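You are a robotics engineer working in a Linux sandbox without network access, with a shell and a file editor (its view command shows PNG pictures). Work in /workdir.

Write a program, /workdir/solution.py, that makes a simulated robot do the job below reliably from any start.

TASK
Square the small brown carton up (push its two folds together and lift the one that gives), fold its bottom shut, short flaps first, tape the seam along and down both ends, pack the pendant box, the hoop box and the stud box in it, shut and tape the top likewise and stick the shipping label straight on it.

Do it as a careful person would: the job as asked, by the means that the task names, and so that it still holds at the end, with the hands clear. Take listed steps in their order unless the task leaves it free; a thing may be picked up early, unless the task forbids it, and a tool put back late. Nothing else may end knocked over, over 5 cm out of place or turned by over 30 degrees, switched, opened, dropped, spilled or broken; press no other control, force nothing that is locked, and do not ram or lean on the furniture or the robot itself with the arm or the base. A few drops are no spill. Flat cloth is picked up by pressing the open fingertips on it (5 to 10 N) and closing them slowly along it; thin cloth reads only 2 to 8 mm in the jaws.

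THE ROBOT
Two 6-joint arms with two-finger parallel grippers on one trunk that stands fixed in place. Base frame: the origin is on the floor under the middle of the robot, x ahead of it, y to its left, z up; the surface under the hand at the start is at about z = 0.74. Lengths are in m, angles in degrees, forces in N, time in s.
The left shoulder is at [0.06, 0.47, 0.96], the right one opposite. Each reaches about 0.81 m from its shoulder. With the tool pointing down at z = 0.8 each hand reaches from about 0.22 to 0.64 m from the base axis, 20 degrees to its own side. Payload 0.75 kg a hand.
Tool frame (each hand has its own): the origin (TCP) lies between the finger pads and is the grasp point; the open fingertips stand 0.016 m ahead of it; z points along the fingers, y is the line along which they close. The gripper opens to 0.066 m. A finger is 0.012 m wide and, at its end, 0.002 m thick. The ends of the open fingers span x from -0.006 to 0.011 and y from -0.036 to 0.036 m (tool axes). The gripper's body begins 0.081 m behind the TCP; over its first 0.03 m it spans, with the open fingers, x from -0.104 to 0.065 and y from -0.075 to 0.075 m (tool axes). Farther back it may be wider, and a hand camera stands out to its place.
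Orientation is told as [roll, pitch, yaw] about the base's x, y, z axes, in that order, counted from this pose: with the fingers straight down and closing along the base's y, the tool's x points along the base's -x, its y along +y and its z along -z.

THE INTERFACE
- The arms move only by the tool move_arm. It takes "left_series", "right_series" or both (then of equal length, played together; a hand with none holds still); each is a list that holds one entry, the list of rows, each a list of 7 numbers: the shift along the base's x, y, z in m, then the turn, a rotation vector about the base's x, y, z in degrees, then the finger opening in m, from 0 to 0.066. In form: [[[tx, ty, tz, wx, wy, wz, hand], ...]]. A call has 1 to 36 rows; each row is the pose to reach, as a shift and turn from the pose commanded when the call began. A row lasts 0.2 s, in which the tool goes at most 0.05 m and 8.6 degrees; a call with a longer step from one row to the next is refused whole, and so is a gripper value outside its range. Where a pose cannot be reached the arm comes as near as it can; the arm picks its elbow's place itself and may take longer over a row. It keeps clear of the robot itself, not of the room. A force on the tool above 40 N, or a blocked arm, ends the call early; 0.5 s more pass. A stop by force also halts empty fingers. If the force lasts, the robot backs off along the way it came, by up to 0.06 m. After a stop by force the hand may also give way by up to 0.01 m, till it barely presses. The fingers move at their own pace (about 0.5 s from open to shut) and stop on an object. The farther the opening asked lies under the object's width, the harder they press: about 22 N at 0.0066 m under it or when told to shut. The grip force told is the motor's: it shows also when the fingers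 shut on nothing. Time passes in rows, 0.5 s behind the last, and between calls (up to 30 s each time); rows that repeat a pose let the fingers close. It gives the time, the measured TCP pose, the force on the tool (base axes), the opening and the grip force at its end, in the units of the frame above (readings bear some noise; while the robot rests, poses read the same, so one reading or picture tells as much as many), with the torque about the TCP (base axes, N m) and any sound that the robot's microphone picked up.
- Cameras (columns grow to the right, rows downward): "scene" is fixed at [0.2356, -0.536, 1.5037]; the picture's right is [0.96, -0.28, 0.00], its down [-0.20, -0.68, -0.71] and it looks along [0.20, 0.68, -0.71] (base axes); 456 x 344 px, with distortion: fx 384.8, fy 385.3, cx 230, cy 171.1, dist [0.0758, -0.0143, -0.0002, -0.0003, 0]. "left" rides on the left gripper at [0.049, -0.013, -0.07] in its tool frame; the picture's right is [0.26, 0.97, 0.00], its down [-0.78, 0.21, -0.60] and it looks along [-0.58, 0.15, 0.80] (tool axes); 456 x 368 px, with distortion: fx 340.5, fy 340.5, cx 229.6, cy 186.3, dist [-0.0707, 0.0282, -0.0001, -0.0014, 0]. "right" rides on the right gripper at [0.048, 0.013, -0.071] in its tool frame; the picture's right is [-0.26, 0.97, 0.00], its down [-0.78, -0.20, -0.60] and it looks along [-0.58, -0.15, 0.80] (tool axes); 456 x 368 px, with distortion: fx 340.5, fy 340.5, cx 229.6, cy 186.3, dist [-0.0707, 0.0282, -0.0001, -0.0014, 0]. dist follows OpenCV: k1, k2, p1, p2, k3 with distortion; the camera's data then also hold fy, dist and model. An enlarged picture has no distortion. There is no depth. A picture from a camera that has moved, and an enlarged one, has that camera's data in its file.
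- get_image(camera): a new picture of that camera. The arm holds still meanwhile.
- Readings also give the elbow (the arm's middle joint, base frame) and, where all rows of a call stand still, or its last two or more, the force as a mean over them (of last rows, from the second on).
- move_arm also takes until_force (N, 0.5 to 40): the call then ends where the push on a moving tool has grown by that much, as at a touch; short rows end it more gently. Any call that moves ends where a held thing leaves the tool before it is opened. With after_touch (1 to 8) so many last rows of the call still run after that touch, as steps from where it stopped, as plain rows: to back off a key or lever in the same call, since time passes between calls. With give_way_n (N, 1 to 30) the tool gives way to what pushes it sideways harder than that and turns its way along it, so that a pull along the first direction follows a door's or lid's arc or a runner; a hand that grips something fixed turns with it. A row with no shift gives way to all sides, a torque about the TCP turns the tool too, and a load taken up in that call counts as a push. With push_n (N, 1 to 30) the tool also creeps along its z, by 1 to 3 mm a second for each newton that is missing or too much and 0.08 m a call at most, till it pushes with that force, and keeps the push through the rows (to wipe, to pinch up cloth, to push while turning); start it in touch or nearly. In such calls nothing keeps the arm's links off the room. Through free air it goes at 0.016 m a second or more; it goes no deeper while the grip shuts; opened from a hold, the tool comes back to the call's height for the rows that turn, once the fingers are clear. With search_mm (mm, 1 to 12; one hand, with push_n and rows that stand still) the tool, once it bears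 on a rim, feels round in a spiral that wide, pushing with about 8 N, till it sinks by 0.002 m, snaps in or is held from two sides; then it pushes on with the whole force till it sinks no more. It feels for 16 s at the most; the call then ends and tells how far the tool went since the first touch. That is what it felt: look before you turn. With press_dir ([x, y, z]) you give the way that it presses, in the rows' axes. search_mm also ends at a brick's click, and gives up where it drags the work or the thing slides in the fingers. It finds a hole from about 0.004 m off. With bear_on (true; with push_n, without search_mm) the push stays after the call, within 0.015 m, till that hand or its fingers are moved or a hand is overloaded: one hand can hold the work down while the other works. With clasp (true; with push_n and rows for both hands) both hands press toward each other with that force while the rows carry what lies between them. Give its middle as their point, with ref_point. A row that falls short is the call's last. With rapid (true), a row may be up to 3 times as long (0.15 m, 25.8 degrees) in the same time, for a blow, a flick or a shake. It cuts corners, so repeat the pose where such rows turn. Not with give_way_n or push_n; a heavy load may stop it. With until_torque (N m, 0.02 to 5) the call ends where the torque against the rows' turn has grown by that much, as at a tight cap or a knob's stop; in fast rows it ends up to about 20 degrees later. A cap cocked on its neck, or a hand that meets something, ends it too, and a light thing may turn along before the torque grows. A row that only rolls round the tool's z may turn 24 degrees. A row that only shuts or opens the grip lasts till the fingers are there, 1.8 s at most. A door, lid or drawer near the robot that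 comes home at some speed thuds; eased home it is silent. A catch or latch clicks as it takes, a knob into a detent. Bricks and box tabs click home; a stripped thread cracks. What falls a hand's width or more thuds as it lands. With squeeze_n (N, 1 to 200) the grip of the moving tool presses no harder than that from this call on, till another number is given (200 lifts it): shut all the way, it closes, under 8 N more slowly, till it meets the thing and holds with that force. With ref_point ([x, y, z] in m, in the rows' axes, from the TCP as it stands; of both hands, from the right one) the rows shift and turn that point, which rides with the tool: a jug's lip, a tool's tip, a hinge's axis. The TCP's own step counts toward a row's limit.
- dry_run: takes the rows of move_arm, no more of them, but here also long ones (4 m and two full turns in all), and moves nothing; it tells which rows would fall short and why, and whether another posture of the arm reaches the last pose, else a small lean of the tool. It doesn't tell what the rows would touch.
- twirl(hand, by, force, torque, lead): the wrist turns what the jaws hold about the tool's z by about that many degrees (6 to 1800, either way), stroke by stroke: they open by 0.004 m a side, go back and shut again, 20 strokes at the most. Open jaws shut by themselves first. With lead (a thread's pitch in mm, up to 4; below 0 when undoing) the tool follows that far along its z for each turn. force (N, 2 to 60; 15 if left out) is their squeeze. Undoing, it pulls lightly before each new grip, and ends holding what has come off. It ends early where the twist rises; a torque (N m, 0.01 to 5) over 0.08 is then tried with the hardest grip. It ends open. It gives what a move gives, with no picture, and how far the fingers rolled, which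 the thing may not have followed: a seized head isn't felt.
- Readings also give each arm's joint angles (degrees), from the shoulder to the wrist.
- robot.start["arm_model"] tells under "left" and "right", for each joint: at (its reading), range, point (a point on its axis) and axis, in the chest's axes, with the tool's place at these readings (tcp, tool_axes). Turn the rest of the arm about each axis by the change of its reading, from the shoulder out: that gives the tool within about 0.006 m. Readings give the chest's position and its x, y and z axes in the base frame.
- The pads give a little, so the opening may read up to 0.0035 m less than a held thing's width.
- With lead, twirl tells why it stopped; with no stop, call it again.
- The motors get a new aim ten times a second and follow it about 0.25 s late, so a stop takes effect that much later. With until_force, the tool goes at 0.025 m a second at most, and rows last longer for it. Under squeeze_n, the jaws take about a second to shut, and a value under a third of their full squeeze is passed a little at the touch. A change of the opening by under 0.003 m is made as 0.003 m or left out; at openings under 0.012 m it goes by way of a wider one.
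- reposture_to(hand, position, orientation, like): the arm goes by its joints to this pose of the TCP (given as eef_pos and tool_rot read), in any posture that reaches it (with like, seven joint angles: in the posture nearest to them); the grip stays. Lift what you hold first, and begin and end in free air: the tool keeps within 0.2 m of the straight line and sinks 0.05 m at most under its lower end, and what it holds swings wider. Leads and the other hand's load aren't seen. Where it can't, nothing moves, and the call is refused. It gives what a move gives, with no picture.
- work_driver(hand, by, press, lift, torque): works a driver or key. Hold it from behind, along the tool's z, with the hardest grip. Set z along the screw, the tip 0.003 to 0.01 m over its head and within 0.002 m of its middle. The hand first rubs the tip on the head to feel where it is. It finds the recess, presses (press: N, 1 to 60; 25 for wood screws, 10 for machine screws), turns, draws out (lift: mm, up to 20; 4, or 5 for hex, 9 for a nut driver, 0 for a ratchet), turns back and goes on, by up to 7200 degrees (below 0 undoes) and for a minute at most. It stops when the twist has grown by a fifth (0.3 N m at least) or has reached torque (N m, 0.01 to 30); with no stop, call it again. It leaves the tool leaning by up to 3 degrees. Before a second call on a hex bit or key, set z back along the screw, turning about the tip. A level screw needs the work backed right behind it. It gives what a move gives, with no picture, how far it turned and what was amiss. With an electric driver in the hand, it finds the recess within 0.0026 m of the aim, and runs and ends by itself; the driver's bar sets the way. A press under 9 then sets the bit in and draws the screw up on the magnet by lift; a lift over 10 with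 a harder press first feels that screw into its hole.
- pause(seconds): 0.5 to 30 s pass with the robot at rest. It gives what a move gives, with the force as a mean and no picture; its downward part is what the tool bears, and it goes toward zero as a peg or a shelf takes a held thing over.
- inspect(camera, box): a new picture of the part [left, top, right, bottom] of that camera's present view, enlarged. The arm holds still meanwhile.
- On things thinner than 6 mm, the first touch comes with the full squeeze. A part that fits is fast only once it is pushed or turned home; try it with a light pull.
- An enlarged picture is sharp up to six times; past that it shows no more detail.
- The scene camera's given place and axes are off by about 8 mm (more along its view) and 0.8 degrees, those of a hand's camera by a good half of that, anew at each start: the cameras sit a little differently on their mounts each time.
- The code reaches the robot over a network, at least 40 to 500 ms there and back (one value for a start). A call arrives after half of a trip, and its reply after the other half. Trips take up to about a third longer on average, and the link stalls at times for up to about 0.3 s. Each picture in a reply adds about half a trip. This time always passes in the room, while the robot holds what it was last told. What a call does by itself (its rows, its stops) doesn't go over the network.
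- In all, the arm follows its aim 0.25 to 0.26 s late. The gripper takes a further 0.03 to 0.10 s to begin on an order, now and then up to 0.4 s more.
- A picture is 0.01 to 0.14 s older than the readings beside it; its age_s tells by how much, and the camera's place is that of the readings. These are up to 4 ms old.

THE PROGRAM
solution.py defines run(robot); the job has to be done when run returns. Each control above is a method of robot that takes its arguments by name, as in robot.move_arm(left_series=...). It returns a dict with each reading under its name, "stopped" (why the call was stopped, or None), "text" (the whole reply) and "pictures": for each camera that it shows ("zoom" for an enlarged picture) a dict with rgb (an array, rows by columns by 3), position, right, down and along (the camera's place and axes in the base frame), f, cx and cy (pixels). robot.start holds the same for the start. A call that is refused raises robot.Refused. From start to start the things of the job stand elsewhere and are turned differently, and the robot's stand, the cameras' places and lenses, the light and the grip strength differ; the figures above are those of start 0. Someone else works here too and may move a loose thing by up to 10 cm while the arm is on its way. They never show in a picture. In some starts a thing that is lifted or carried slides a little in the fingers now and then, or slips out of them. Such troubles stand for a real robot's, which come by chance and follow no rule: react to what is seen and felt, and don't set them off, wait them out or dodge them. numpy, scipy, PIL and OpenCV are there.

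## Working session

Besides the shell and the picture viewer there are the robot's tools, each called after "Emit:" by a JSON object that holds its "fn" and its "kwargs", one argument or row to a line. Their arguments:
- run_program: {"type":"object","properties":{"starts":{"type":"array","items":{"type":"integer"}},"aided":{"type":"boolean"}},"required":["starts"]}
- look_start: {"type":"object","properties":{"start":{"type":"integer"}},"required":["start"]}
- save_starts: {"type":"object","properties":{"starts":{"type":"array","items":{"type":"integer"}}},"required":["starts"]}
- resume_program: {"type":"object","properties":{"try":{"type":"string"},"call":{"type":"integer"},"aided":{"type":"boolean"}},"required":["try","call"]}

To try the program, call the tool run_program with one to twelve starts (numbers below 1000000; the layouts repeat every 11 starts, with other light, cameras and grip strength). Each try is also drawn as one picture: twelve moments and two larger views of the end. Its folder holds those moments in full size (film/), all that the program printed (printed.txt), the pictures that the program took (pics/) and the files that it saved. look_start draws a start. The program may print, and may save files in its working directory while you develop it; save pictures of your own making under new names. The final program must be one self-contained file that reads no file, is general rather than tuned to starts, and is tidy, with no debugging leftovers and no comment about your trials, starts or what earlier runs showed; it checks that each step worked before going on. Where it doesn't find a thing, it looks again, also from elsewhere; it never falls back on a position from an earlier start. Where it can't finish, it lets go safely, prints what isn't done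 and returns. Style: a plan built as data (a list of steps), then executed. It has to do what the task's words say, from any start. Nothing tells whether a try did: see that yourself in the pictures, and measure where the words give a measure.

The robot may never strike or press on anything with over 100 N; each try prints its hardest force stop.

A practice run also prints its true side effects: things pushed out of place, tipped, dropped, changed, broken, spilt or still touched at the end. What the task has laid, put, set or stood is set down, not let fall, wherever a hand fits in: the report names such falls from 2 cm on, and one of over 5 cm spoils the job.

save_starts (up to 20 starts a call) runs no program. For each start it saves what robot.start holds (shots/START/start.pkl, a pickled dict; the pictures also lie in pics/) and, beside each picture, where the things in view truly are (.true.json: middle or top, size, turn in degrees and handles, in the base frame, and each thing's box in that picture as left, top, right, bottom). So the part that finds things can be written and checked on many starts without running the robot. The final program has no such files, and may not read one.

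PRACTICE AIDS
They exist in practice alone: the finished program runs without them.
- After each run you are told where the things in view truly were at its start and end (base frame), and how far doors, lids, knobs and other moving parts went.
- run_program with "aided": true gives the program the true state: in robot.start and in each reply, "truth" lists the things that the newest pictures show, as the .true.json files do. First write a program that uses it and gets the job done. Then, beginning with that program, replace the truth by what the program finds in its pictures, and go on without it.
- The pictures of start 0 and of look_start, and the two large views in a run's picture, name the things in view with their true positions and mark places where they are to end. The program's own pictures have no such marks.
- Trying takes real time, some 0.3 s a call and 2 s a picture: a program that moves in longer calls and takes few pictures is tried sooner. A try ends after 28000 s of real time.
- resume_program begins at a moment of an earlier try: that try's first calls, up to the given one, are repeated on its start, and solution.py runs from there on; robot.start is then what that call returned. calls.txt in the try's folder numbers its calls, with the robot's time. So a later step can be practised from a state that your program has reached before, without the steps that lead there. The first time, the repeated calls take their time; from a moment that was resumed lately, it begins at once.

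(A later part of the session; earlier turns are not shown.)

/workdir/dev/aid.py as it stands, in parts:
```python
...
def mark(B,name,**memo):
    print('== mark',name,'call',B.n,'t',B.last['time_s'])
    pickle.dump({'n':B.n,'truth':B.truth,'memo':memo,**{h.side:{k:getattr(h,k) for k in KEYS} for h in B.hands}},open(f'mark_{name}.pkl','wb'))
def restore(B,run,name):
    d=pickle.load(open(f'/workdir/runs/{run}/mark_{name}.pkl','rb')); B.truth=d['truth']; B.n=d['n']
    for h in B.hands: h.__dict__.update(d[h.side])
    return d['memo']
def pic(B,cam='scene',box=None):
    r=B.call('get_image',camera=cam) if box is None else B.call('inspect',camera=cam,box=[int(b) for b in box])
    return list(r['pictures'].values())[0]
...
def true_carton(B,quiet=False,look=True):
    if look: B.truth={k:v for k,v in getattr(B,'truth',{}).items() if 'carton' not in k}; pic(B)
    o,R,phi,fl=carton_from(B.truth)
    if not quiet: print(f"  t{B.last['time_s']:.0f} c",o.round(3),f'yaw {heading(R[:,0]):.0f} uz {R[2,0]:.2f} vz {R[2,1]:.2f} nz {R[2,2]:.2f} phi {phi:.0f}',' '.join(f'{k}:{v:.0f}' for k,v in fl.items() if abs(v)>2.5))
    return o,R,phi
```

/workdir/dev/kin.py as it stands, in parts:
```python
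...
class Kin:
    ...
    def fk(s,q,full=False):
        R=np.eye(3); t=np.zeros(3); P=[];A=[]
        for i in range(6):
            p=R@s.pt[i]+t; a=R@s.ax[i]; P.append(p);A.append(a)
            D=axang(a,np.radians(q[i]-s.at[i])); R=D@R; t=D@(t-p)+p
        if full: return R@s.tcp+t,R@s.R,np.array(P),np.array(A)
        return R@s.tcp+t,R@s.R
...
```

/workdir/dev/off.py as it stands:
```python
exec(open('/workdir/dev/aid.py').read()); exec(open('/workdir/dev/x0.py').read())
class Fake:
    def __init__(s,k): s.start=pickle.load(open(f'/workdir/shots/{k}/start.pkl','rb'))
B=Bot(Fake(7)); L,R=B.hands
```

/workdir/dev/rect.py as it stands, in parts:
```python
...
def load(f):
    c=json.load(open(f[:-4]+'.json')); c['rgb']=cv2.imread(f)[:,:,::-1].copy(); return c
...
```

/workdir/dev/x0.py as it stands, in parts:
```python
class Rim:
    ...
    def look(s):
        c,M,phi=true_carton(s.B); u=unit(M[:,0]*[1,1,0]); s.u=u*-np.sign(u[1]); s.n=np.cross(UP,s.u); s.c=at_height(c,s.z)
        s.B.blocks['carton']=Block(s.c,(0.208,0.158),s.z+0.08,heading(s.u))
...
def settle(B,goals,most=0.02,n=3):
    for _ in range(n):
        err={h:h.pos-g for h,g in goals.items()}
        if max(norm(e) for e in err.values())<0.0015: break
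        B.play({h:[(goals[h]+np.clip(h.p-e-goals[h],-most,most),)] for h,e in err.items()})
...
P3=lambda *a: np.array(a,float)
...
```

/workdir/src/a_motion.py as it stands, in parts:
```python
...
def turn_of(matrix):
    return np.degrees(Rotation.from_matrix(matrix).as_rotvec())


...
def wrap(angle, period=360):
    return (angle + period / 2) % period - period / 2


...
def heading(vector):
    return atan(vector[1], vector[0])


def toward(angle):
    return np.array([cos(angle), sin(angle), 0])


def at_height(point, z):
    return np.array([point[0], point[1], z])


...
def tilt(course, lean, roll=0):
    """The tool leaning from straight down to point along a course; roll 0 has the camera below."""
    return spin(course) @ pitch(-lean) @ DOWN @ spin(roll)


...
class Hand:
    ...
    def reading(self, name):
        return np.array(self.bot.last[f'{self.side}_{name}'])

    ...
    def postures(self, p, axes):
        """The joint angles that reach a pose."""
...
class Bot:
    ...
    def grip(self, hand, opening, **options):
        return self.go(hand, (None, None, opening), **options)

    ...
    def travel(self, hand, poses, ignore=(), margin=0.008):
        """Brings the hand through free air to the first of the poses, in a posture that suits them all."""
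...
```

Emit:
{"fn": "resume_program", "kwargs": {
  "try": "059_start7",
  "call": 319,
  "aided": true
}}

```text
start 7: the program ran to its end; ended at 430 s after 46 calls; force stops 0; side effects: none; picture: runs/061_start7/film.png
truly, at the start (base frame, m): pendant box middle [0.26, -0.044, 0.757], turned 0.0 degrees; small brown carton inside top [0.33, 0.275, 0.818], turned -90.0 degrees; hoop box middle [0.549, 0.082, 0.757], turned -180.0 degrees; stud box middle [0.413, -0.146, 0.757], turned 34.0 degrees; shipping label middle [0.563, -0.05, 0.815], turned -90.0 degrees; small brown carton right wall middle [0.37, 0.1, 0.744], turned to 2.0 degrees (shut 90.0, open 0.0); small brown carton left wall middle [0.37, 0.3, 0.748], turned to 2.0 degrees (shut 90.0, open 0.0); small brown carton back wall middle [0.37, 0.125, 0.751], turned to 178.0 degrees (shut 90.0, open 0.0); small brown carton right bottom flap middle [0.29, 0.1, 0.744], turned to -0.0 degrees (shut 90.0, open 0.0); small brown carton left top flap middle [0.45, 0.3, 0.748], turned to 0.0 degrees (shut 90.0, open 0.0); small brown carton front top flap middle [0.454, 0.275, 0.742], turned to 0.0 degrees (shut 90.0, open 0.0); small brown carton back bottom flap middle [0.286, 0.125, 0.751], turned to 0.0 degrees (shut 90.0, open 0.0); small brown carton right top flap middle [0.45, 0.1, 0.744], turned to -0.0 degrees (shut 90.0, open 0.0); small brown carton left bottom flap middle [0.29, 0.3, 0.748], turned to 0.0 degrees (shut 90.0, open 0.0); small brown carton back top flap middle [0.454, 0.125, 0.751], turned to 0.0 degrees (shut 90.0, open 0.0); small brown carton front bottom flap middle [0.286, 0.275, 0.742], turned to 0.0 degrees (shut 90.0, open 0.0)
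truly, at the end (base frame, m): small brown carton middle [0.428, -0.011, 0.787], turned -92.0 degrees; small brown carton inside top [0.352, -0.008, 0.748], turned -92.0 degrees; hoop box middle [0.552, 0.082, 0.757], turned 179.0 degrees; shipping label middle [0.563, -0.05, 0.815], turned -90.0 degrees; small brown carton left wall middle [0.355, 0.091, 0.788], turned to 87.4 degrees (shut 90.0, open 0.0); small brown carton right wall middle [0.348, -0.113, 0.788], turned to 87.4 degrees (shut 90.0, open 0.0); small brown carton right top flap middle [0.348, -0.113, 0.868], turned to -0.0 degrees (shut 90.0, open 0.0); small brown carton left top flap middle [0.356, 0.091, 0.868], turned to 0.0 degrees (shut 90.0, open 0.0); small brown carton left bottom flap middle [0.355, 0.052, 0.746], turned to 89.7 degrees (shut 90.0, open 0.0); small brown carton right bottom flap middle [0.347, -0.075, 0.746], turned to 89.7 degrees (shut 90.0, open 0.0); small brown carton front bottom flap middle [0.39, -0.009, 0.742], turned to 89.9 degrees (shut 90.0, open 0.0); small brown carton front top flap middle [0.429, -0.011, 0.871], turned to -0.9 degrees (shut 90.0, open 0.0); small brown carton back wall middle [0.275, -0.012, 0.788], turned to 92.6 degrees (shut 90.0, open 0.0); small brown carton back bottom flap middle [0.313, -0.013, 0.742], turned to 89.7 degrees (shut 90.0, open 0.0); small brown carton back top flap middle [0.276, -0.012, 0.872], turned to 0.9 degrees (shut 90.0, open 0.0); black fan pendant middle [0.505, -0.315, 0.77], turned -90.0 degrees
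truly, parts that move: small brown carton right wall turns from 90 (shut) to 0 (open) degrees: 2 at the start, 2 to 87.4 on the way, 87.4 at the end; small brown carton left wall turns from 90 (shut) to 0 (open) degrees: 2 at the start, 2 to 87.4 on the way, 87.4 at the end; small brown carton back wall turns from 90 (shut) to 0 (open) degrees: 178 at the start, 92.6 to 178 on the way, 92.6 at the end; small brown carton right bottom flap turns from 90 (shut) to 0 (open) degrees: -0 at the start, -0 to 89.7 on the way, 89.7 at the end; small brown carton left top flap turns from 90 (shut) to 0 (open) degrees: 0 at the start, 0 to 0 on the way, 0 at the end; small brown carton front top flap turns from 90 (shut) to 0 (open) degrees: 0 at the start, -1.5 to 0.8 on the way, -0.9 at the end; small brown carton back bottom flap turns from 90 (shut) to 0 (open) degrees: 0 at the start, 0 to 89.9 on the way, 89.7 at the end; small brown carton right top flap turns from 90 (shut) to 0 (open) degrees: -0 at the start, -0 to -0 on the way, -0 at the end
  t388 c [0.374 0.11  0.861] yaw -101 uz -0.00 vz -1.00 nz -0.00 phi 87 bB:90 fB:90 lB:90 rB:90
[  1.234  30.67  112.719  73.217  83.731  36.237]
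[ 42.957  25.464 124.004 133.698  51.674  22.349]
z 0.861 roll -0 [-124   -1    1] lag [1 1 0] F [0 3 3] [121   2   1] lag [ 1  2 -3] F [-4 -6  5]
== mark clasp call 328 t 400.1
z 0.861 roll -0 [-112    0    1] lag [11 19 -1] F [ 7 14 -5] [109  -2  -1] lag [  8 -10   1] F [-11 -23   9]
z 0.871 roll 0 [-111    1    1] lag [10 18 -1] F [ 7 11 -6] [109  -3  -1] lag [  7 -11  -8] F [ 4 -4 -8]
z 0.894 roll 15 [-111    0    1] lag [12 17 -1] F [ 8 11 -5] [109  -2  -1] lag [ 10 -11  -5] F [ 4 -3 -6]
z 0.900 roll 30 [-111   -1    2] lag [11 16 -4] F [ 3 10  2] [108  -2  -1] lag [ 10 -11  -3] F [ 3 -6 -2]
z 0.898 roll 45 [-110   -1    4] lag [10 15 -4] F [-1 11  2] [108   0   0] lag [  8 -11  -1] F [ 1 -6  4]
z 0.886 roll 60 [-109    0    4] lag [15 14 -4] F [-3 11  2] [107   0   0] lag [ 10 -10   0] F [ -6 -13   6]
z 0.865 roll 75 [-109    0    5] lag [16 15 -3] F [-3 12  3] [106   1  -1] lag [ 8 -8  1] F [ -8 -12   6]
z 0.838 roll 90 [-108    1    6] lag [13 13 -1] F [-3  9  4] [106   1  -1] lag [ 7 -9  3] F [ -7 -11   7]
z 0.846 roll 105 [-108    1    6] lag [16 13  0] F [ 2 11 -7] [107   2  -1] lag [ 7 -9  0] F [ -5 -10  -6]
z 0.849 roll 119 [-109    3    6] lag [16 14 -1] F [ 0 11 -6] [107   2  -2] lag [ 6 -9  0] F [-2 -9 -6]
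z 0.843 roll 133 [-109    4    7] lag [12 14 -3] F [ 6  8 -7] [107   3  -2] lag [  6 -10  -1] F [ 5 -5 -7]
z 0.832 roll 145 [-109    7    6] lag [12 14 -4] F [ 7  9 -7] [107   5  -2] lag [  6 -10  -2] F [ 6 -6 -7]
z 0.812 roll 158 [-109    9    6] lag [11 14 -4] F [ 5  8 -6] [107  14  -3] lag [  6 -10  -2] F [ 7 -6 -8]
z 0.788 roll 180 [-110   16   -8] lag [10 13 -4] F [2 9 4] [106  18 -19] lag [  6 -11  -2] F [ 4 -7 -4]
z 0.788 roll -180 [-110   -6  -11] lag [12 13 -4] F [-4 14  6] [106  -3 -22] lag [  9 -12  -1] F [ -6 -12   5]
z 0.788 roll 180 [-120    0    2] lag [0 2 0] F [ 4 -4 -7] [116   5 -12] lag [-1  1  5] F [ 5  3 -7]
z 0.788 roll 180 [-152   32    3] lag [ 0 -1  1] F [ 4 -3 -7] [152  34 -13] lag [-2  0  3] F [ 4  2 -7]
  t429 c [ 0.359 -0.02   0.788] yaw -94 uz -0.00 vz 1.00 nz 0.00 phi 87 bB:90 fB:90 lB:90 rB:90
== mark upright call 365 t 429.1
```

```bash
cd /workdir; cat dev/fitarm.py; ls runs/*/*.pkl | grep -v mark_
```

```text
import sys; sys.path.insert(0,'/workdir/dev')
from kin import *
from scipy.optimize import least_squares
for run in ('019_start12','019_start16'):
    am,log=pickle.load(open(f'runs/{run}/log.pkl','rb'))
    for side in ('left','right'):
        K=Kin({'arm_model':am,'chest position':[0,0,0.96]},side); G=[l for l in log if l[0]==side]
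        qm=np.array([K.ik(l[3],l[4],l[5])[0] for l in G]); qc=np.array([K.ik(l[1],l[2],l[5])[0] for l in G]); Ji=[];JJ=[]
        for q in qc:
            pp,RR,P,A=K.fk(q,True); J=np.vstack([np.cross(A,pp-P).T,A.T]); JJ.append(J)
            Ji.append(np.degrees(np.linalg.inv(J)@np.block([[np.eye(3)/1000,np.zeros((3,3))],[np.zeros((3,3)),np.radians(RR)]])))
        Ji=np.array(Ji); D=(qm-qc)[1:]; dq=np.diff(qc,axis=0); S=np.sign(dq); m=abs(dq)>2; m[[9,19,29]]=False
        def res(x): return ((D-Ji[1:]@x[:6]-S*x[6:12]-x[12:18]*[0,1,1,0,1,0]))
        x=least_squares(lambda x:np.r_[res(x)[m],x[12:]*0.05],np.zeros(18)).x
        print(run,side,'off',x[:6].round(1),'lag',x[6:12].round(2),'bias',x[12:].round(2),'res',np.array([res(x)[m[:,j],j].std() for j in range(6)]).round(2))
        # force reading against joint deflection
        Dd=np.radians(qm-qc-Ji@x[:6]); F=np.array([l[6] for l in G])
        A=np.vstack([np.linalg.inv(J).T[:3]*d for J,d in zip(JJ,Dd)]); k=np.linalg.lstsq(A,F.ravel(),rcond=None)[0]; print('   kp',k.round(1),'res',(A@k-F.ravel()).std().round(2),F.std().round(2))
        A=np.vstack([np.linalg.pinv(J[:3]).T*d for J,d in zip(JJ,Dd)]); k=np.linalg.lstsq(A,F.ravel(),rcond=None)[0]; print('   kp',k.round(1),'res',(A@k-F.ravel()).std().round(2))
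runs/019_start12/log.pkl
runs/019_start16/log.pkl
runs/043_start7/data.pkl
runs/060_start7/data.pkl
```

```bash
cd /workdir; cat >> dev/aid.py <<'E'
LOG=[]
_play=Bot.play
def play_(s,tracks,*a,**o):
    ok=_play(s,tracks,*a,**o)
    if ok:
        for h in tracks: LOG.append((h.side,h.command,h.q_read,h.force,h.reading('ft_torque'),h.way))
        pickle.dump(LOG,open('log.pkl','wb'))
    return ok
Bot.play=play_
E
cat > dev/x.py <<'E'
exec(open('/workdir/dev/x0.py').read())
def run(robot):
    B=Bot(robot); L,R=B.hands; restore(B,'061_start7','upright')
    B.travel(L,[(P3(0.36,0.38,1.0),DOWN)]); B.fly(R,(R.p+[0,-0.03,0.12],))
    def boxes():
        pic(B); pic(B,'right'); print('   ',[(k,np.round([(t['centre']-K.c)@K.u,(t['centre']-K.c)@K.n,t['centre'][2]],3).tolist(),round(t['yaw']),t['tilt']) for k,t in B.truth.items() if k in('stud box','pendant box')])
    K=Rim(B,0.83)
    for name,sg in (('stud box',1),('pendant box',-1)):
        B.travel(R,[(P3(0.3,-0.5,0.92),DOWN,OPEN)]); pic(B,'right'); t=B.truth[name]; p=at_height(t['centre'],0.775); A=tilt(wrap(t['yaw'],180),5)
        B.fly(R,(p+0.03*UP,A)); B.fly(R,(p+0.02*UP,A),step=0.005); B.go(R,(p,),step=0.006); settle(B,{R:p}); B.grip(R,0); print(R)
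        K.look(); A=tilt(heading(K.n),5); at=lambda u,z,w=None:(at_height(K.c+u*sg*K.u+0.017*K.n,z),A,w)
        B.fly(R,(p+0.17*UP,)); B.fly(R,at(0.015,0.95)); B.fly(R,at(0.015,0.93),step=0.01); settle(B,{R:at(0.015,0.93)[0]}); print(R,R.q)
        d=R.p-at(0.015,0.93)[0]
        for z in (0.83,0.80,0.79,0.783): B.go(R,(at(0.015,z)[0]+d,),step=0.008); print(z,R); true_carton(B)
        boxes(); B.grip(R,OPEN); B.go(R,at(0.015,0.815),step=0.008); boxes(); B.fly(R,at(-0.02,0.815,0),step=0.008); B.go(R,at(-0.02,0.784,0),step=0.005); print(R)
        B.go(R,at(-0.01,0.784,0.033),at(0.0,0.784,OPEN),at(0.01,0.784,OPEN),step=0.002); print(R); B.go(R,at(0,0.82),step=0.008); K.look(); boxes(); B.fly(R,at(0,0.95))
        B.fly(R,(P3(0.3,-0.3,0.95),))
    mark(B,'packed')
E
python3 dev/fake.py 061_start7 upright | tail -3
```

```text
    [('pendant box', [0.551, -0.044, 0.757], 1, 0), ('stud box', [0.459, -0.05, 0.757], -1, 0)]
== mark packed call 443 t 0.0
calls 51 rows 219 pics 27
```

Emit:
{"fn": "resume_program", "kwargs": {
  "try": "061_start7",
  "call": 365,
  "aided": true
}}

```text
start 7: the program crashed; ended at 475 s after 39 calls; force stops 0; side effects: none; picture: runs/062_start7/film.png
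truly, at the start (base frame, m): pendant box middle [0.26, -0.044, 0.757], turned 0.0 degrees; small brown carton inside top [0.33, 0.275, 0.818], turned -90.0 degrees; hoop box middle [0.549, 0.082, 0.757], turned -180.0 degrees; stud box middle [0.413, -0.146, 0.757], turned 34.0 degrees; shipping label middle [0.563, -0.05, 0.815], turned -90.0 degrees; small brown carton right wall middle [0.37, 0.1, 0.744], turned to 2.0 degrees (shut 90.0, open 0.0); small brown carton left wall middle [0.37, 0.3, 0.748], turned to 2.0 degrees (shut 90.0, open 0.0); small brown carton back wall middle [0.37, 0.125, 0.751], turned to 178.0 degrees (shut 90.0, open 0.0); small brown carton right bottom flap middle [0.29, 0.1, 0.744], turned to -0.0 degrees (shut 90.0, open 0.0); small brown carton left top flap middle [0.45, 0.3, 0.748], turned to 0.0 degrees (shut 90.0, open 0.0); small brown carton front top flap middle [0.454, 0.275, 0.742], turned to 0.0 degrees (shut 90.0, open 0.0); small brown carton back bottom flap middle [0.286, 0.125, 0.751], turned to 0.0 degrees (shut 90.0, open 0.0); small brown carton right top flap middle [0.45, 0.1, 0.744], turned to -0.0 degrees (shut 90.0, open 0.0); small brown carton left bottom flap middle [0.29, 0.3, 0.748], turned to 0.0 degrees (shut 90.0, open 0.0); small brown carton back top flap middle [0.454, 0.125, 0.751], turned to 0.0 degrees (shut 90.0, open 0.0); small brown carton front bottom flap middle [0.286, 0.275, 0.742], turned to 0.0 degrees (shut 90.0, open 0.0)
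truly, at the end (base frame, m): small brown carton middle [0.454, 0.182, 0.787], turned -95.0 degrees; hoop box middle [0.552, 0.082, 0.757], turned 179.0 degrees; stud box middle [0.375, -0.047, 0.757], turned -1.0 degrees; shipping label middle [0.563, -0.05, 0.815], turned -90.0 degrees; small brown carton right wall middle [0.368, 0.084, 0.788], turned to 87.4 degrees (shut 90.0, open 0.0); small brown carton right top flap middle [0.368, 0.089, 0.867], turned to 6.4 degrees (shut 90.0, open 0.0); small brown carton right bottom flap middle [0.37, 0.122, 0.746], turned to 89.7 degrees (shut 90.0, open 0.0); small brown carton left top flap middle [0.386, 0.287, 0.867], turned to 0.0 degrees (shut 90.0, open 0.0); small brown carton back bottom flap middle [0.338, 0.186, 0.742], turned to 89.9 degrees (shut 90.0, open 0.0); small brown carton back wall middle [0.3, 0.189, 0.788], turned to 92.6 degrees (shut 90.0, open 0.0); small brown carton front bottom flap middle [0.416, 0.186, 0.742], turned to 89.9 degrees (shut 90.0, open 0.0); small brown carton back top flap middle [0.301, 0.189, 0.871], turned to 0.9 degrees (shut 90.0, open 0.0); small brown carton front top flap middle [0.454, 0.182, 0.871], turned to -0.9 degrees (shut 90.0, open 0.0); small brown carton left wall middle [0.386, 0.287, 0.788], turned to 87.4 degrees (shut 90.0, open 0.0); label feeder middle [0.601, -0.05, 0.777], turned -90.0 degrees; small brown carton left bottom flap middle [0.384, 0.249, 0.746], turned to 89.7 degrees (shut 90.0, open 0.0)
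truly, parts that move: small brown carton right wall turns from 90 (shut) to 0 (open) degrees: 2 at the start, 2 to 87.4 on the way, 87.4 at the end; small brown carton left wall turns from 90 (shut) to 0 (open) degrees: 2 at the start, 2 to 87.4 on the way, 87.4 at the end; small brown carton back wall turns from 90 (shut) to 0 (open) degrees: 178 at the start, 92.6 to 178 on the way, 92.6 at the end; small brown carton right bottom flap turns from 90 (shut) to 0 (open) degrees: -0 at the start, -0 to 89.7 on the way, 89.7 at the end; small brown carton left top flap turns from 90 (shut) to 0 (open) degrees: 0 at the start, 0 to 0 on the way, 0 at the end; small brown carton front top flap turns from 90 (shut) to 0 (open) degrees: 0 at the start, -1.5 to 0.8 on the way, -0.9 at the end; small brown carton back bottom flap turns from 90 (shut) to 0 (open) degrees: 0 at the start, 0 to 89.9 on the way, 89.9 at the end; small brown carton right top flap turns from 90 (shut) to 0 (open) degrees: -0 at the start, -0 to 19.8 on the way, 6.4 at the end
  t436 c [ 0.359 -0.02   0.788] yaw -94 uz -0.00 vz 1.00 nz 0.01 phi 87 bB:90 rB:90
r [ 0.281 -0.474  0.774] lag [ 0  1 -1] F [-2  1  7] w 0.0530
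  t446 c [ 0.359 -0.02   0.787] yaw -94 uz 0.00 vz 1.00 nz 0.01 phi 87 
r [ 0.374 -0.035  0.93 ] lag [ 1  4 -1] F [10 15  1] w 0.0530 [55.588 36.288 60.692 -4.349 80.475 59.728]
0.83 r [ 0.377 -0.034  0.834] lag [4 5 3] F [2 2 4] w 0.0530
  t457 c [0.382 0.12  0.788] yaw -97 uz -0.00 vz 1.00 nz 0.00 phi 87 bB:90 fB:90 lB:90 rB:90
0.8 r [ 0.38  -0.024  0.83 ] lag [ 7 15 29] F [ 1  0 22] w 0.0527
  t459 c [0.383 0.121 0.787] yaw -97 uz -0.00 vz 1.00 nz 0.00 phi 87 bB:90 fB:90 lB:90 rt:9
0.79 r [ 0.381 -0.02   0.828] lag [ 8 19 37] F [-4 -6 26] w 0.0530
  t460 c [0.383 0.121 0.787] yaw -97 uz -0.00 vz 1.00 nz 0.00 phi 87 bB:90 fB:90 lB:90 rt:14
0.783 r [ 0.382 -0.018  0.825] lag [ 9 21 41] F [-3 -4 28] w 0.0530
  t461 c [0.383 0.121 0.787] yaw -97 uz -0.00 vz 1.00 nz 0.00 phi 87 bB:90 fB:90 lB:90 rt:20
    [('pendant box', [0.551, -0.044, 0.757], 3, 0), ('stud box', [-0.005, 0.025, 0.806], -4, 6)]
    [('pendant box', [0.551, -0.044, 0.757], 3, 0), ('stud box', [-0.008, 0.025, 0.757], -6, 0)]
r [0.377 0.002 0.791] lag [-1  3  7] F [-1 -2 11] w 0.0000
r [ 0.373 -0.023  0.792] lag [-2  8  8] F [ 5 12  2] w 0.0655
  t474 c [0.39  0.176 0.788] yaw -97 uz -0.00 vz 1.00 nz 0.00 phi 87 bB:90 fB:90 lB:90 rB:90 rt:6
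    [('pendant box', [0.751, -0.022, 0.757], 3, 0), ('stud box', [0.232, 0.019, 0.757], -2, 0)]
Traceback (most recent call last):
  File "<string>", line 16, in run
  File "/workdir/src/a_motion.py", line 296, in fly
    return self.play({hand: poses}, free=True, **options)
           ~~~~~~~~~^^^^^^^^^^^^^^^^^^^^^^^^^^^^^^^^^^^^^
  File "<string>", line 63, in play_
  File "/workdir/src/a_motion.py", line 257, in play
    rows = {h: self.rows(h, poses) for h, poses in zip(hands, dense)}
               ~~~~~~~~~^^^^^^^^^^
  File "/workdir/src/a_motion.py", line 281, in rows
    raise Failed(f'the {hand.side} hand cannot reach {np.round(poses[len(path)][0], 3)}')
<run_path>.Failed: the right hand cannot reach [0.389 0.062 0.876]
```

```bash
cd /workdir; cat > dev/fitk.py <<'E'
exec(open('/workdir/dev/off.py').read())
for h in B.hands:
    G=[l for f in sys.argv[1:] for l in pickle.load(open(f'runs/{f}/log.pkl','rb')) if l[0]==h.side]
    if len(G)<8: continue
    D=[];T=[];Q=[];W=[]
    for _,cmd,q,F,M,way in G:
        qs=h.postures(*cmd)
        if not qs or abs(q[4])<10: continue
        qc=min(qs,key=lambda s:abs(s-q).max()); p,A=h.fk(q)
        J=np.array([np.r_[(h.fk(q+1e-3*e)[0]-p),np.radians(turn_of(h.fk(q+1e-3*e)[1]@A.T))]/np.radians(1e-3) for e in np.eye(6)])
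        D.append(q-qc); T.append(J@np.r_[F,M]); Q.append(q); W.append(way)
    D=np.array(D);T=np.array(T)
    for j in range(6):
        k=np.polyfit(T[:,j],D[:,j],1); print(h.side,j,'deg/Nm %.3f off %.2f res %.2f'%(k[0],k[1],(np.polyval(k,T[:,j])-D[:,j]).std()),'range',D[:,j].min().round(2),D[:,j].max().round(2))
E
python3 dev/fitk.py 062_start7
```

```text
right 0 deg/Nm 0.581 off -0.01 res 0.21 range -0.65 0.7
right 1 deg/Nm 0.208 off 0.81 res 0.82 range -2.81 2.38
right 2 deg/Nm 0.257 off 0.78 res 0.63 range -1.11 3.95
right 3 deg/Nm 0.491 off 0.23 res 0.18 range -0.2 0.69
right 4 deg/Nm -0.060 off -0.09 res 0.40 range -1.3 0.81
right 5 deg/Nm 1.037 off -0.24 res 0.36 range -0.85 0.37
```

```bash
cd /workdir; python3 dev/fitarm.py; cat > /tmp/a.py <<'E'
exec(open('/workdir/dev/off.py').read())
h=R; G=[l for l in pickle.load(open(f'runs/062_start7/log.pkl','rb')) if l[0]==h.side]
for _,cmd,q,F,M,way in G:
    qc=min(h.postures(*cmd),key=lambda s:abs(s-q).max()); p,A=h.fk(q)
    J=np.array([np.r_[(h.fk(q+1e-3*e)[0]-p),np.radians(turn_of(h.fk(q+1e-3*e)[1]@A.T))]/np.radians(1e-3) for e in np.eye(6)])
    print((q-qc).round(2),(J@np.r_[F,M]).round(2),F,M)
E
python3 /tmp/a.py
```

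```text
019_start12 left off [ 0.3 -0.6  7.5  1.  -0.8 -0. ] lag [-0.38 -0.59 -0.57 -0.35 -0.32 -0.44] bias [ 0.    0.69  0.52  0.   -0.22  0.  ] res [0.13 0.25 0.2  0.21 0.2  0.23]
   kp [ 50.7  81.4  84.   56.8 -49.6  -6.8] res 1.69 3.76
   kp [   55.8    69.6   118.2   -24.      7.7 20468.9] res 2.41
019_start12 right off [-2.1 -0.  10.9 -1.3 -0.8 -0. ] lag [-0.39 -0.56 -0.61 -0.28 -0.31 -0.44] bias [-0.    1.03  0.15  0.   -0.19  0.  ] res [0.16 0.29 0.25 0.17 0.27 0.23]
   kp [ 40.1  38.2 116.6   2.1 -48.5  -0.9] res 1.96 4.25
   kp [    52.1     34.9    199.5     91.3    -39.8 -39909.4] res 2.32
019_start16 left off [ 0.7 -0.6  6.5  0.7 -0.9  0.1] lag [-0.27 -0.58 -0.49 -0.33 -0.24 -0.38] bias [ 0.    0.79  0.42  0.   -0.19  0.  ] res [0.14 0.25 0.2  0.21 0.2  0.24]
   kp [ 46.7  79.8  98.3  35.6 -57.   -6.2] res 1.92 3.95
   kp [   55.3    67.9   139.3    -5.6    14.  21746.2] res 2.62
019_start16 right off [-1.1 -1.   9.4 -1.2 -0.5 -0.1] lag [-0.36 -0.56 -0.5  -0.25 -0.23 -0.37] bias [-0.    0.92  0.26  0.   -0.06  0.  ] res [0.17 0.22 0.18 0.19 0.21 0.24]
   kp [ 41.8  54.  118.2 -21.6 -33.6   4.9] res 1.79 4.0
   kp [    57.      46.1    206.8    170.8    -26.  303365.5] res 2.14
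[ 0.49  1.05  1.14  0.04 -0.59 -0.04] [ 0.78  2.32  2.24 -1.08 -0.67 -0.08] [-2.7  0.7 -6.7] [-0.03 -0.13 -0.14]
[-0.65  0.45 -0.02  0.26 -0.07 -0.85] [-0.56 -0.77 -0.92 -0.23 -0.19 -0.03] [ 1.  -2.7  3.2] [0.05 0.1  0.04]
[-0.05  0.24  0.16 -0.2  -0.26  0.37] [-0.29 -0.9  -1.31 -0.11 -0.37 -0.02] [ 2.  -1.4  3. ] [0.01 0.1  0.02]
[ 0.06  0.2   0.16  0.48 -0.26 -0.56] [ 0.13 -0.99 -1.1   0.08 -0.27  0.03] [1.5 0.7 3.6] [-0.01  0.08 -0.03]
[ 0.06  0.3   0.16  0.48 -0.26 -0.76] [ 0.26 -1.24 -0.14  0.17  0.17  0.06] [-1.7  1.4  6.6] [ 0.11 -0.1  -0.05]
[ 0.26  0.55  1.45 -0.08 -0.29  0.26] [-0.3   1.14  1.77 -0.46  0.18 -0.11] [-0.7 -1.9 -5.4] [-0.03 -0.05  0.11]
[-0.2  -0.96  3.95  0.01 -1.3  -0.16] [-0.36  1.99  4.27 -0.2   2.93 -0.09] [ -7.7 -12.5  -3.2] [-0.02 -0.04  0.09]
[-0.36  0.25  1.06  0.03  0.46 -0.45] [-0.09  0.71  2.21  0.    1.79 -0.11] [-4.4 -7.  -0.6] [-0.07  0.14  0.11]
[-0.33  2.02  0.65  0.06 -0.13 -0.56] [-0.87 -0.14 -3.93 -0.35 -3.49 -0.1 ] [11.7 13.9 -0.5] [-0.07  0.09  0.1 ]
[ 0.2   2.07  0.55  0.16 -0.06  0.13] [ 0.18 -0.7  -4.18  0.09 -3.4   0.07] [ 9.6 14.8  0.6] [-0.1   0.08 -0.07]
[ 0.1   0.61 -0.22  0.23  0.36 -0.8 ] [-0.21 -2.28 -1.83 -0.04 -0.57 -0.06] [1.8 1.7 3.6] [0.09 0.06 0.07]
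[ 0.3  -1.75 -0.92  0.59  0.3  -0.76] [  0.19 -13.22  -7.83   0.52  -1.46  -0.37] [ 1.   0.5 22.5] [1.13 0.34 0.49]
[ 0.4  -2.51 -0.97  0.65  0.12 -0.78] [  0.69 -14.23  -6.47   0.62  -0.03  -0.33] [-4.4 -5.7 26.1] [1.09 0.25 0.45]
[ 0.4  -2.81 -1.11  0.69  0.05 -0.36] [  0.44 -15.5   -7.58   0.52  -0.48  -0.3 ] [-3.1 -4.5 27.9] [1.08 0.22 0.42]
[ 0.1   0.09  0.09  0.29 -0.05 -0.16] [ 0.02 -4.04 -2.49  0.06 -0.45 -0.07] [0.9 1.1 6.9] [0.15 0.09 0.08]
[-0.    2.05  1.15  0.05 -0.06  0.25] [0.18 2.67 1.55 0.03 0.11 0.01] [-0.7 -0.4 -4.9] [ 0.04 -0.09 -0.01]
[-0.47  0.38  1.3   0.01 -0.22 -0.56] [-0.26  1.67  4.22 -0.14  3.13 -0.08] [ -8.3 -14.    0.9] [ 0.07 -0.08  0.08]
[-0.17 -0.05 -0.41  0.28  0.81 -0.4 ] [-0.15 -5.51 -2.32 -0.03  0.52 -0.11] [-0.6 -1.8 10.7] [-0.14  0.25  0.11]
[ 0.7   1.22 -0.41  0.45  0.02 -0.33] [ 1.15 -3.14 -4.55  0.26 -2.33  0.03] [ 5.2 11.7  2.3] [-0.24  0.04 -0.04]
[-0.34  2.38  0.84 -0.02 -0.07 -0.01] [ 0.2   2.14  1.12  0.01 -0.02 -0.06] [-0.3  0.  -4. ] [ 0.05 -0.07  0.06]
```

```bash
cd /workdir
sed -i 's/B.fly(R,(p+0.17\*UP,)); B.fly(R,at(0.015,0.95)); B.fly(R,at(0.015,0.93),step=0.01); settle(B,{R:at(0.015,0.93)\[0\]})/B.fly(R,(p+0.195*UP,)); B.fly(R,at(0.015,0.97)); B.fly(R,at(0.015,0.96),step=0.01); settle(B,{R:at(0.015,0.96)[0]})/; s/d=R.p-at(0.015,0.93)/d=R.p-at(0.015,0.96)/' dev/x.py; python3 dev/fake.py 061_start7 upright | tail -1
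```

```text
calls 51 rows 226 pics 27
```

Emit:
{"fn": "resume_program", "kwargs": {
  "try": "061_start7",
  "call": 365,
  "aided": true
}}

```text
start 7: the program ran to its end; ended at 525 s after 80 calls; force stops 0; side effects: none; picture: runs/063_start7/film.png
truly, at the start (base frame, m): pendant box middle [0.26, -0.044, 0.757], turned 0.0 degrees; small brown carton inside top [0.33, 0.275, 0.818], turned -90.0 degrees; hoop box middle [0.549, 0.082, 0.757], turned -180.0 degrees; stud box middle [0.413, -0.146, 0.757], turned 34.0 degrees; shipping label middle [0.563, -0.05, 0.815], turned -90.0 degrees; small brown carton right wall middle [0.37, 0.1, 0.744], turned to 2.0 degrees (shut 90.0, open 0.0); small brown carton left wall middle [0.37, 0.3, 0.748], turned to 2.0 degrees (shut 90.0, open 0.0); small brown carton back wall middle [0.37, 0.125, 0.751], turned to 178.0 degrees (shut 90.0, open 0.0); small brown carton right bottom flap middle [0.29, 0.1, 0.744], turned to -0.0 degrees (shut 90.0, open 0.0); small brown carton left top flap middle [0.45, 0.3, 0.748], turned to 0.0 degrees (shut 90.0, open 0.0); small brown carton front top flap middle [0.454, 0.275, 0.742], turned to 0.0 degrees (shut 90.0, open 0.0); small brown carton back bottom flap middle [0.286, 0.125, 0.751], turned to 0.0 degrees (shut 90.0, open 0.0); small brown carton right top flap middle [0.45, 0.1, 0.744], turned to -0.0 degrees (shut 90.0, open 0.0); small brown carton left bottom flap middle [0.29, 0.3, 0.748], turned to 0.0 degrees (shut 90.0, open 0.0); small brown carton back top flap middle [0.454, 0.125, 0.751], turned to 0.0 degrees (shut 90.0, open 0.0); small brown carton front bottom flap middle [0.286, 0.275, 0.742], turned to 0.0 degrees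 (shut 90.0, open 0.0)
truly, at the end (base frame, m): small brown carton middle [0.426, -0.042, 0.787], turned -94.0 degrees; pendant box middle [0.376, -0.018, 0.764], turned -2.0 degrees; small brown carton inside top [0.349, -0.036, 0.748], turned -94.0 degrees; hoop box middle [0.552, 0.082, 0.757], turned 179.0 degrees; stud box middle [0.369, -0.089, 0.764], turned -1.0 degrees; shipping label middle [0.563, -0.05, 0.815], turned -90.0 degrees; small brown carton right top flap middle [0.343, -0.141, 0.868], turned to -0.0 degrees (shut 90.0, open 0.0); small brown carton right wall middle [0.342, -0.141, 0.788], turned to 87.4 degrees (shut 90.0, open 0.0); small brown carton back top flap middle [0.273, -0.038, 0.872], turned to 0.9 degrees (shut 90.0, open 0.0); red tape gun middle [0.409, 0.497, 0.769], turned 9.0 degrees; black fan pendant middle [0.505, -0.315, 0.77], turned -90.0 degrees; small brown carton right bottom flap middle [0.343, -0.103, 0.746], turned to 89.7 degrees (shut 90.0, open 0.0); small brown carton front top flap middle [0.427, -0.042, 0.871], turned to -1.1 degrees (shut 90.0, open 0.0); small brown carton back wall middle [0.272, -0.038, 0.788], turned to 92.6 degrees (shut 90.0, open 0.0); gold fan pendant middle [0.541, -0.315, 0.77], turned -90.0 degrees; small brown carton back bottom flap middle [0.31, -0.04, 0.742], turned to 89.8 degrees (shut 90.0, open 0.0)
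truly, parts that move: small brown carton right wall turns from 90 (shut) to 0 (open) degrees: 2 at the start, 2 to 87.4 on the way, 87.4 at the end; small brown carton left wall turns from 90 (shut) to 0 (open) degrees: 2 at the start, 2 to 87.4 on the way, 87.4 at the end; small brown carton back wall turns from 90 (shut) to 0 (open) degrees: 178 at the start, 92.6 to 178 on the way, 92.6 at the end; small brown carton right bottom flap turns from 90 (shut) to 0 (open) degrees: -0 at the start, -0 to 89.7 on the way, 89.7 at the end; small brown carton left top flap turns from 90 (shut) to 0 (open) degrees: 0 at the start, -2 to 0 on the way, -1.4 at the end; small brown carton front top flap turns from 90 (shut) to 0 (open) degrees: 0 at the start, -2.9 to 0.5 on the way, -1.1 at the end; small brown carton back bottom flap turns from 90 (shut) to 0 (open) degrees: 0 at the start, 0 to 89.8 on the way, 89.8 at the end; small brown carton right top flap turns from 90 (shut) to 0 (open) degrees: -0 at the start, -0 to -0 on the way, -0 at the end
5 2] F [1 2 3] w 0.0530
  t458 c [ 0.359 -0.02   0.788] yaw -94 uz -0.00 vz 1.00 nz 0.00 phi 87 bB:90 fB:90 lB:90 rB:90
0.8 r [ 0.379 -0.035  0.803] lag [4 3 2] F [2 1 2] w 0.0530
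  t460 c [ 0.359 -0.02   0.788] yaw -94 uz -0.00 vz 1.00 nz 0.00 phi 87 bB:90 fB:90 lB:90 rB:90
0.79 r [ 0.379 -0.034  0.795] lag [4 4 4] F [-1 -3  4] w 0.0530
  t461 c [ 0.359 -0.02   0.788] yaw -94 uz -0.00 vz 1.00 nz 0.00 phi 87 bB:90 fB:90 lB:90 rB:90
0.783 r [ 0.383 -0.032  0.794] lag [8 5 9] F [ 0 -2  8] w 0.0530
  t462 c [ 0.36  -0.02   0.789] yaw -94 uz -0.00 vz 1.00 nz 0.02 phi 87 bB:90 fB:90 lB:90 rB:90
    [('pendant box', [0.551, -0.044, 0.757], 3, 0), ('stud box', [0.011, 0.027, 0.775], -4, 2)]
    [('pendant box', [0.551, -0.044, 0.757], 3, 0), ('stud box', [0.008, 0.027, 0.763], -4, 5)]
r [0.383 0.002 0.795] lag [ 6  4 11] F [ 2  1 10] w 0.0000
r [ 0.375 -0.021  0.795] lag [ 0 10 11] F [ 6 14  4] w 0.0660
  t475 c [ 0.356 -0.041  0.788] yaw -94 uz -0.00 vz 1.00 nz 0.01 phi 87 bB:90 fB:90 lB:90 rB:90
    [('pendant box', [0.531, -0.035, 0.757], 3, 0), ('stud box', [0.044, 0.027, 0.764], 3, 0)]
r [ 0.285 -0.569  0.777] lag [ 7 -1  2] F [0 1 0] w 0.0542
  t489 c [ 0.356 -0.041  0.788] yaw -94 uz -0.00 vz 1.00 nz 0.01 phi 87 
r [ 0.374 -0.027  0.96 ] lag [ 3 -2  5] F [6 9 0] w 0.0542 [56.631 38.771 51.629 -4.367 87.162 60.894]
0.83 r [ 0.376 -0.026  0.831] lag [ 4 -1  5] F [2 2 2] w 0.0542
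  t503 c [ 0.356 -0.041  0.788] yaw -94 uz -0.00 vz 1.00 nz 0.01 phi 87 bB:90 fB:90 lB:90
0.8 r [ 0.376 -0.02   0.808] lag [ 5  5 13] F [1 3 3] w 0.0542
  t505 c [ 0.357 -0.048  0.788] yaw -95 uz 0.00 vz 1.00 nz 0.01 phi 87 bB:90 fB:90 lB:90
0.79 r [ 0.378 -0.025  0.795] lag [ 7  1 10] F [-2 -3  5] w 0.0542
  t506 c [ 0.357 -0.048  0.788] yaw -95 uz -0.00 vz 1.00 nz 0.01 phi 87 bB:90 fB:90 lB:90
0.783 r [ 0.382 -0.024  0.794] lag [10  1 16] F [-5 -9 12] w 0.0542
  t507 c [ 0.357 -0.048  0.788] yaw -95 uz -0.00 vz 1.00 nz 0.01 phi 87 bB:90 fB:90 lB:90
    [('pendant box', [-0.019, 0.026, 0.773], -4, 3), ('stud box', [0.051, 0.025, 0.765], -3, 1)]
    [('pendant box', [-0.017, 0.028, 0.764], -4, 7), ('stud box', [0.051, 0.024, 0.764], -3, 0)]
r [ 0.374 -0.059  0.796] lag [ 3  3 12] F [-1 -1 11] w 0.0000
r [ 0.376 -0.025  0.797] lag [ 2  7 13] F [-5 -9  9] w 0.0658
  t520 c [ 0.356 -0.049  0.788] yaw -95 uz -0.00 vz 1.00 nz 0.00 phi 87 bB:90 fB:90 lB:90 rB:90
    [('pendant box', [-0.024, 0.025, 0.764], -3, 7), ('stud box', [0.048, 0.023, 0.764], -2, 0)]
== mark packed call 445 t 524.7
```

```bash
cd /workdir
cat > dev/x.py <<'E'
exec(open('/workdir/dev/x0.py').read())
def run(robot):
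    B=Bot(robot); L,R=B.hands; restore(B,'061_start7','upright')
    B.travel(L,[(P3(0.36,0.38,1.0),DOWN)]); B.fly(R,(R.p+[0,-0.03,0.12],))
    def boxes():
        pic(B); pic(B,'right'); print('   ',[(k,np.round([(t['centre']-K.c)@K.u,(t['centre']-K.c)@K.n,t['centre'][2]],3).tolist(),round(t['yaw']),t['tilt']) for k,t in B.truth.items() if k in('stud box','pendant box')])
    K=Rim(B,0.83)
    for name,sg in (('stud box',1),('pendant box',-1)):
        B.travel(R,[(P3(0.3,-0.5,0.92),DOWN,OPEN)]); pic(B,'right'); t=B.truth[name]; y=wrap(t['yaw'],180); p=at_height(t['centre'],0.774)+0.008*toward(y); A=tilt(y,22)
        B.fly(R,(p+0.03*UP,A)); B.fly(R,(p+0.02*UP,A),step=0.005); B.go(R,(p,),step=0.006); settle(B,{R:p}); B.grip(R,0); print(R)
        K.look(); A=tilt(heading(K.n),22); at=lambda u,z,w=None:(at_height(K.c+u*sg*K.u+0.028*K.n,z),A,w)
        B.fly(R,(p+0.195*UP,)); B.fly(R,at(0.013,0.97)); B.fly(R,at(0.013,0.92),step=0.015); B.fly(R,at(0.013,0.9),step=0.01);  B.fly(R,at(0.013,0.88),step=0.01); print(R,R.q)
        for z in (0.80,0.79,0.785): B.go(R,at(0.013,z),step=0.008); print(z,R); true_carton(B)
        boxes(); B.grip(R,OPEN); B.go(R,at(0.013,0.815),step=0.008); boxes(); B.fly(R,at(-0.015,0.815),step=0.008); B.grip(R,0.008); B.go(R,at(-0.017,0.785),at(-0.024,0.785),step=0.005); print(R)
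        B.go(R,at(0.0,0.785,OPEN),at(0.011,0.785,OPEN),step=0.002); print(R); B.go(R,at(0,0.82),step=0.008); K.look(); boxes(); B.fly(R,at(0,0.95))
        B.fly(R,(P3(0.3,-0.3,0.95),))
    mark(B,'packed')
E
python3 dev/fake.py 061_start7 upright | tail -3
```

```text
  t0 c [ 0.367 -0.029  0.788] yaw -95 uz -0.00 vz 1.00 nz 0.00 phi 87 bB:90 fB:90 lB:90 rB:90
   ! jump right [ -5. -11. 156.   8.  20.  -5.] [ -4.  -4. 162.  43.   2. -39.]Traceback (most recent call last):
  File "/workdir/dev/fake.py", line 46, in <module>
    run(F); print('calls',F.calls,'rows',F.rows,'pics',F.pics)
    ~~~^^^
  File "<string>", line 10, in run
  File "/workdir/src/a_motion.py", line 296, in fly
    return self.play({hand: poses}, free=True, **options)
           ~~~~~~~~~^^^^^^^^^^^^^^^^^^^^^^^^^^^^^^^^^^^^^
  File "<string>", line 63, in play_
  File "/workdir/src/a_motion.py", line 257, in play
    rows = {h: self.rows(h, poses) for h, poses in zip(hands, dense)}
               ~~~~~~~~~^^^^^^^^^^
  File "/workdir/src/a_motion.py", line 281, in rows
    raise Failed(f'the {hand.side} hand cannot reach {np.round(poses[len(path)][0], 3)}')
Failed: the right hand cannot reach [ 0.285 -0.482  0.799]
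```

Emit:
{"fn": "resume_program", "kwargs": {
  "try": "061_start7",
  "call": 365,
  "aided": true
}}

```text
start 7: the program crashed; ended at 442 s after 9 calls; force stops 0; side effects: none; picture: runs/064_start7/film.png
truly, at the start (base frame, m): pendant box middle [0.26, -0.044, 0.757], turned 0.0 degrees; small brown carton inside top [0.33, 0.275, 0.818], turned -90.0 degrees; hoop box middle [0.549, 0.082, 0.757], turned -180.0 degrees; stud box middle [0.413, -0.146, 0.757], turned 34.0 degrees; shipping label middle [0.563, -0.05, 0.815], turned -90.0 degrees; small brown carton right wall middle [0.37, 0.1, 0.744], turned to 2.0 degrees (shut 90.0, open 0.0); small brown carton left wall middle [0.37, 0.3, 0.748], turned to 2.0 degrees (shut 90.0, open 0.0); small brown carton back wall middle [0.37, 0.125, 0.751], turned to 178.0 degrees (shut 90.0, open 0.0); small brown carton right bottom flap middle [0.29, 0.1, 0.744], turned to -0.0 degrees (shut 90.0, open 0.0); small brown carton left top flap middle [0.45, 0.3, 0.748], turned to 0.0 degrees (shut 90.0, open 0.0); small brown carton front top flap middle [0.454, 0.275, 0.742], turned to 0.0 degrees (shut 90.0, open 0.0); small brown carton back bottom flap middle [0.286, 0.125, 0.751], turned to 0.0 degrees (shut 90.0, open 0.0); small brown carton right top flap middle [0.45, 0.1, 0.744], turned to -0.0 degrees (shut 90.0, open 0.0); small brown carton left bottom flap middle [0.29, 0.3, 0.748], turned to 0.0 degrees (shut 90.0, open 0.0); small brown carton back top flap middle [0.454, 0.125, 0.751], turned to 0.0 degrees (shut 90.0, open 0.0); small brown carton front bottom flap middle [0.286, 0.275, 0.742], turned to 0.0 degrees (shut 90.0, open 0.0)
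truly, at the end (base frame, m): small brown carton middle [0.428, -0.011, 0.787], turned -92.0 degrees; pendant box middle [0.288, -0.56, 0.757], turned 4.0 degrees; small brown carton inside top [0.352, -0.008, 0.748], turned -92.0 degrees; hoop box middle [0.552, 0.082, 0.757], turned 179.0 degrees; stud box middle [0.285, -0.468, 0.757], turned 2.0 degrees; shipping label middle [0.563, -0.05, 0.815], turned -90.0 degrees; hook bar middle [0.497, -0.52, 0.748], turned -90.0 degrees; black fan pendant middle [0.505, -0.315, 0.77], turned -90.0 degrees; red tape gun middle [0.409, 0.497, 0.769], turned 9.0 degrees; gold fan pendant middle [0.541, -0.315, 0.77], turned -90.0 degrees; rack foot middle [0.605, -0.52, 0.859], turned -90.0 degrees; copper fan pendant middle [0.577, -0.315, 0.77], turned -90.0 degrees; small brown carton left top flap middle [0.356, 0.091, 0.868], turned to 0.0 degrees (shut 90.0, open 0.0); small brown carton right wall middle [0.348, -0.113, 0.788], turned to 87.4 degrees (shut 90.0, open 0.0); black fan pendant middle [0.613, -0.315, 0.77], turned -90.0 degrees; small brown carton right top flap middle [0.348, -0.113, 0.868], turned to -0.0 degrees (shut 90.0, open 0.0)
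truly, parts that move: small brown carton right wall turns from 90 (shut) to 0 (open) degrees: 2 at the start, 2 to 87.4 on the way, 87.4 at the end; small brown carton left wall turns from 90 (shut) to 0 (open) degrees: 2 at the start, 2 to 87.4 on the way, 87.4 at the end; small brown carton back wall turns from 90 (shut) to 0 (open) degrees: 178 at the start, 92.6 to 178 on the way, 92.6 at the end; small brown carton right bottom flap turns from 90 (shut) to 0 (open) degrees: -0 at the start, -0 to 89.7 on the way, 89.7 at the end; small brown carton left top flap turns from 90 (shut) to 0 (open) degrees: 0 at the start, 0 to 0 on the way, 0 at the end; small brown carton front top flap turns from 90 (shut) to 0 (open) degrees: 0 at the start, -0.9 to 0 on the way, -0.9 at the end; small brown carton back bottom flap turns from 90 (shut) to 0 (open) degrees: 0 at the start, 0 to 89.7 on the way, 89.7 at the end; small brown carton right top flap turns from 90 (shut) to 0 (open) degrees: -0 at the start, -0 to -0 on the way, -0 at the end
  t436 c [ 0.359 -0.02   0.788] yaw -94 uz -0.00 vz 1.00 nz 0.00 phi 87 bB:90 fB:90 rB:90
Traceback (most recent call last):
  File "<string>", line 10, in run
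  File "/workdir/src/a_motion.py", line 296, in fly
    return self.play({hand: poses}, free=True, **options)
           ~~~~~~~~~^^^^^^^^^^^^^^^^^^^^^^^^^^^^^^^^^^^^^
  File "<string>", line 63, in play_
  File "/workdir/src/a_motion.py", line 257, in play
    rows = {h: self.rows(h, poses) for h, poses in zip(hands, dense)}
               ~~~~~~~~~^^^^^^^^^^
  File "/workdir/src/a_motion.py", line 281, in rows
    raise Failed(f'the {hand.side} hand cannot reach {np.round(poses[len(path)][0], 3)}')
<run_path>.Failed: the right hand cannot reach [ 0.289 -0.475  0.799]
```

```bash
cd /workdir; python3 - <<'E'
s=open('dev/x.py').read()
old=s[s.index("        B.travel(R,[(P3(0.3,-0.5"):s.index("        B.fly(R,(p+0.03*UP,A))")]
new='''        B.travel(R,[(P3(0.3,-0.5,0.92),DOWN,OPEN)]); pic(B,'right'); t=B.truth[name]; p=at_height(t['centre'],0.772); A=tilt(wrap(t['yaw'],180),0)
        B.fly(R,(p+0.03*UP,A)); B.go(R,(p,),step=0.006); B.grip(R,0); p=P3(0.31,-0.4,0.772); B.fly(R,(R.p+0.015*UP,),(p+0.015*UP,),(None,tilt(90,0))); B.go(R,(p,),step=0.006); B.grip(R,OPEN); B.fly(R,(p+0.1*UP,))
        pic(B,'right'); t=B.truth[name]; y=wrap(t['yaw']-90,180)+90; p=at_height(t['centre'],0.774)+0.008*toward(y); A=tilt(y,22)
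'''
open('dev/x.py','w').write(s.replace(old,new))
E
cat >> dev/fake.py <<'E'
E
sed -i "s/t=B.truth\[name\]; y=wrap/t=B.truth[name] if 'FAKE' not in globals() else dict(centre=p,yaw=90); y=wrap/" dev/x.py; python3 dev/fake.py 061_start7 upright | grep -v '^  t0\|pendant' | tail -12
```

```text
0.785 r [ 0.393 -0.045  0.785] lag [0 0 0] F [1 1 1] w 0.0000
r [ 0.397 -0.008  0.785] lag [0 0 0] F [1 1 1] w 0.0080
r [ 0.397 -0.047  0.793] lag [ 4 -4  8] F [1 1 1] w 0.0660
r [ 0.31  -0.392  0.774] lag [0 0 0] F [1 1 1] w 0.0000
r [ 0.396 -0.019  0.88 ] lag [0 0 0] F [1 1 1] w 0.0000 [ 60.301  40.249  66.271 -21.952  65.561  73.083]
0.8 r [ 0.396 -0.019  0.8  ] lag [0 0 0] F [1 1 1] w 0.0000
0.79 r [ 0.396 -0.019  0.79 ] lag [0 0 0] F [1 1 1] w 0.0000
0.785 r [ 0.396 -0.019  0.785] lag [0 0 0] F [1 1 1] w 0.0000
r [ 0.392 -0.056  0.785] lag [0 0 0] F [1 1 1] w 0.0080
r [ 0.391 -0.017  0.777] lag [-4  4 -8] F [1 1 1] w 0.0660
== mark packed call 456 t 0.0
calls 64 rows 294 pics 27
```

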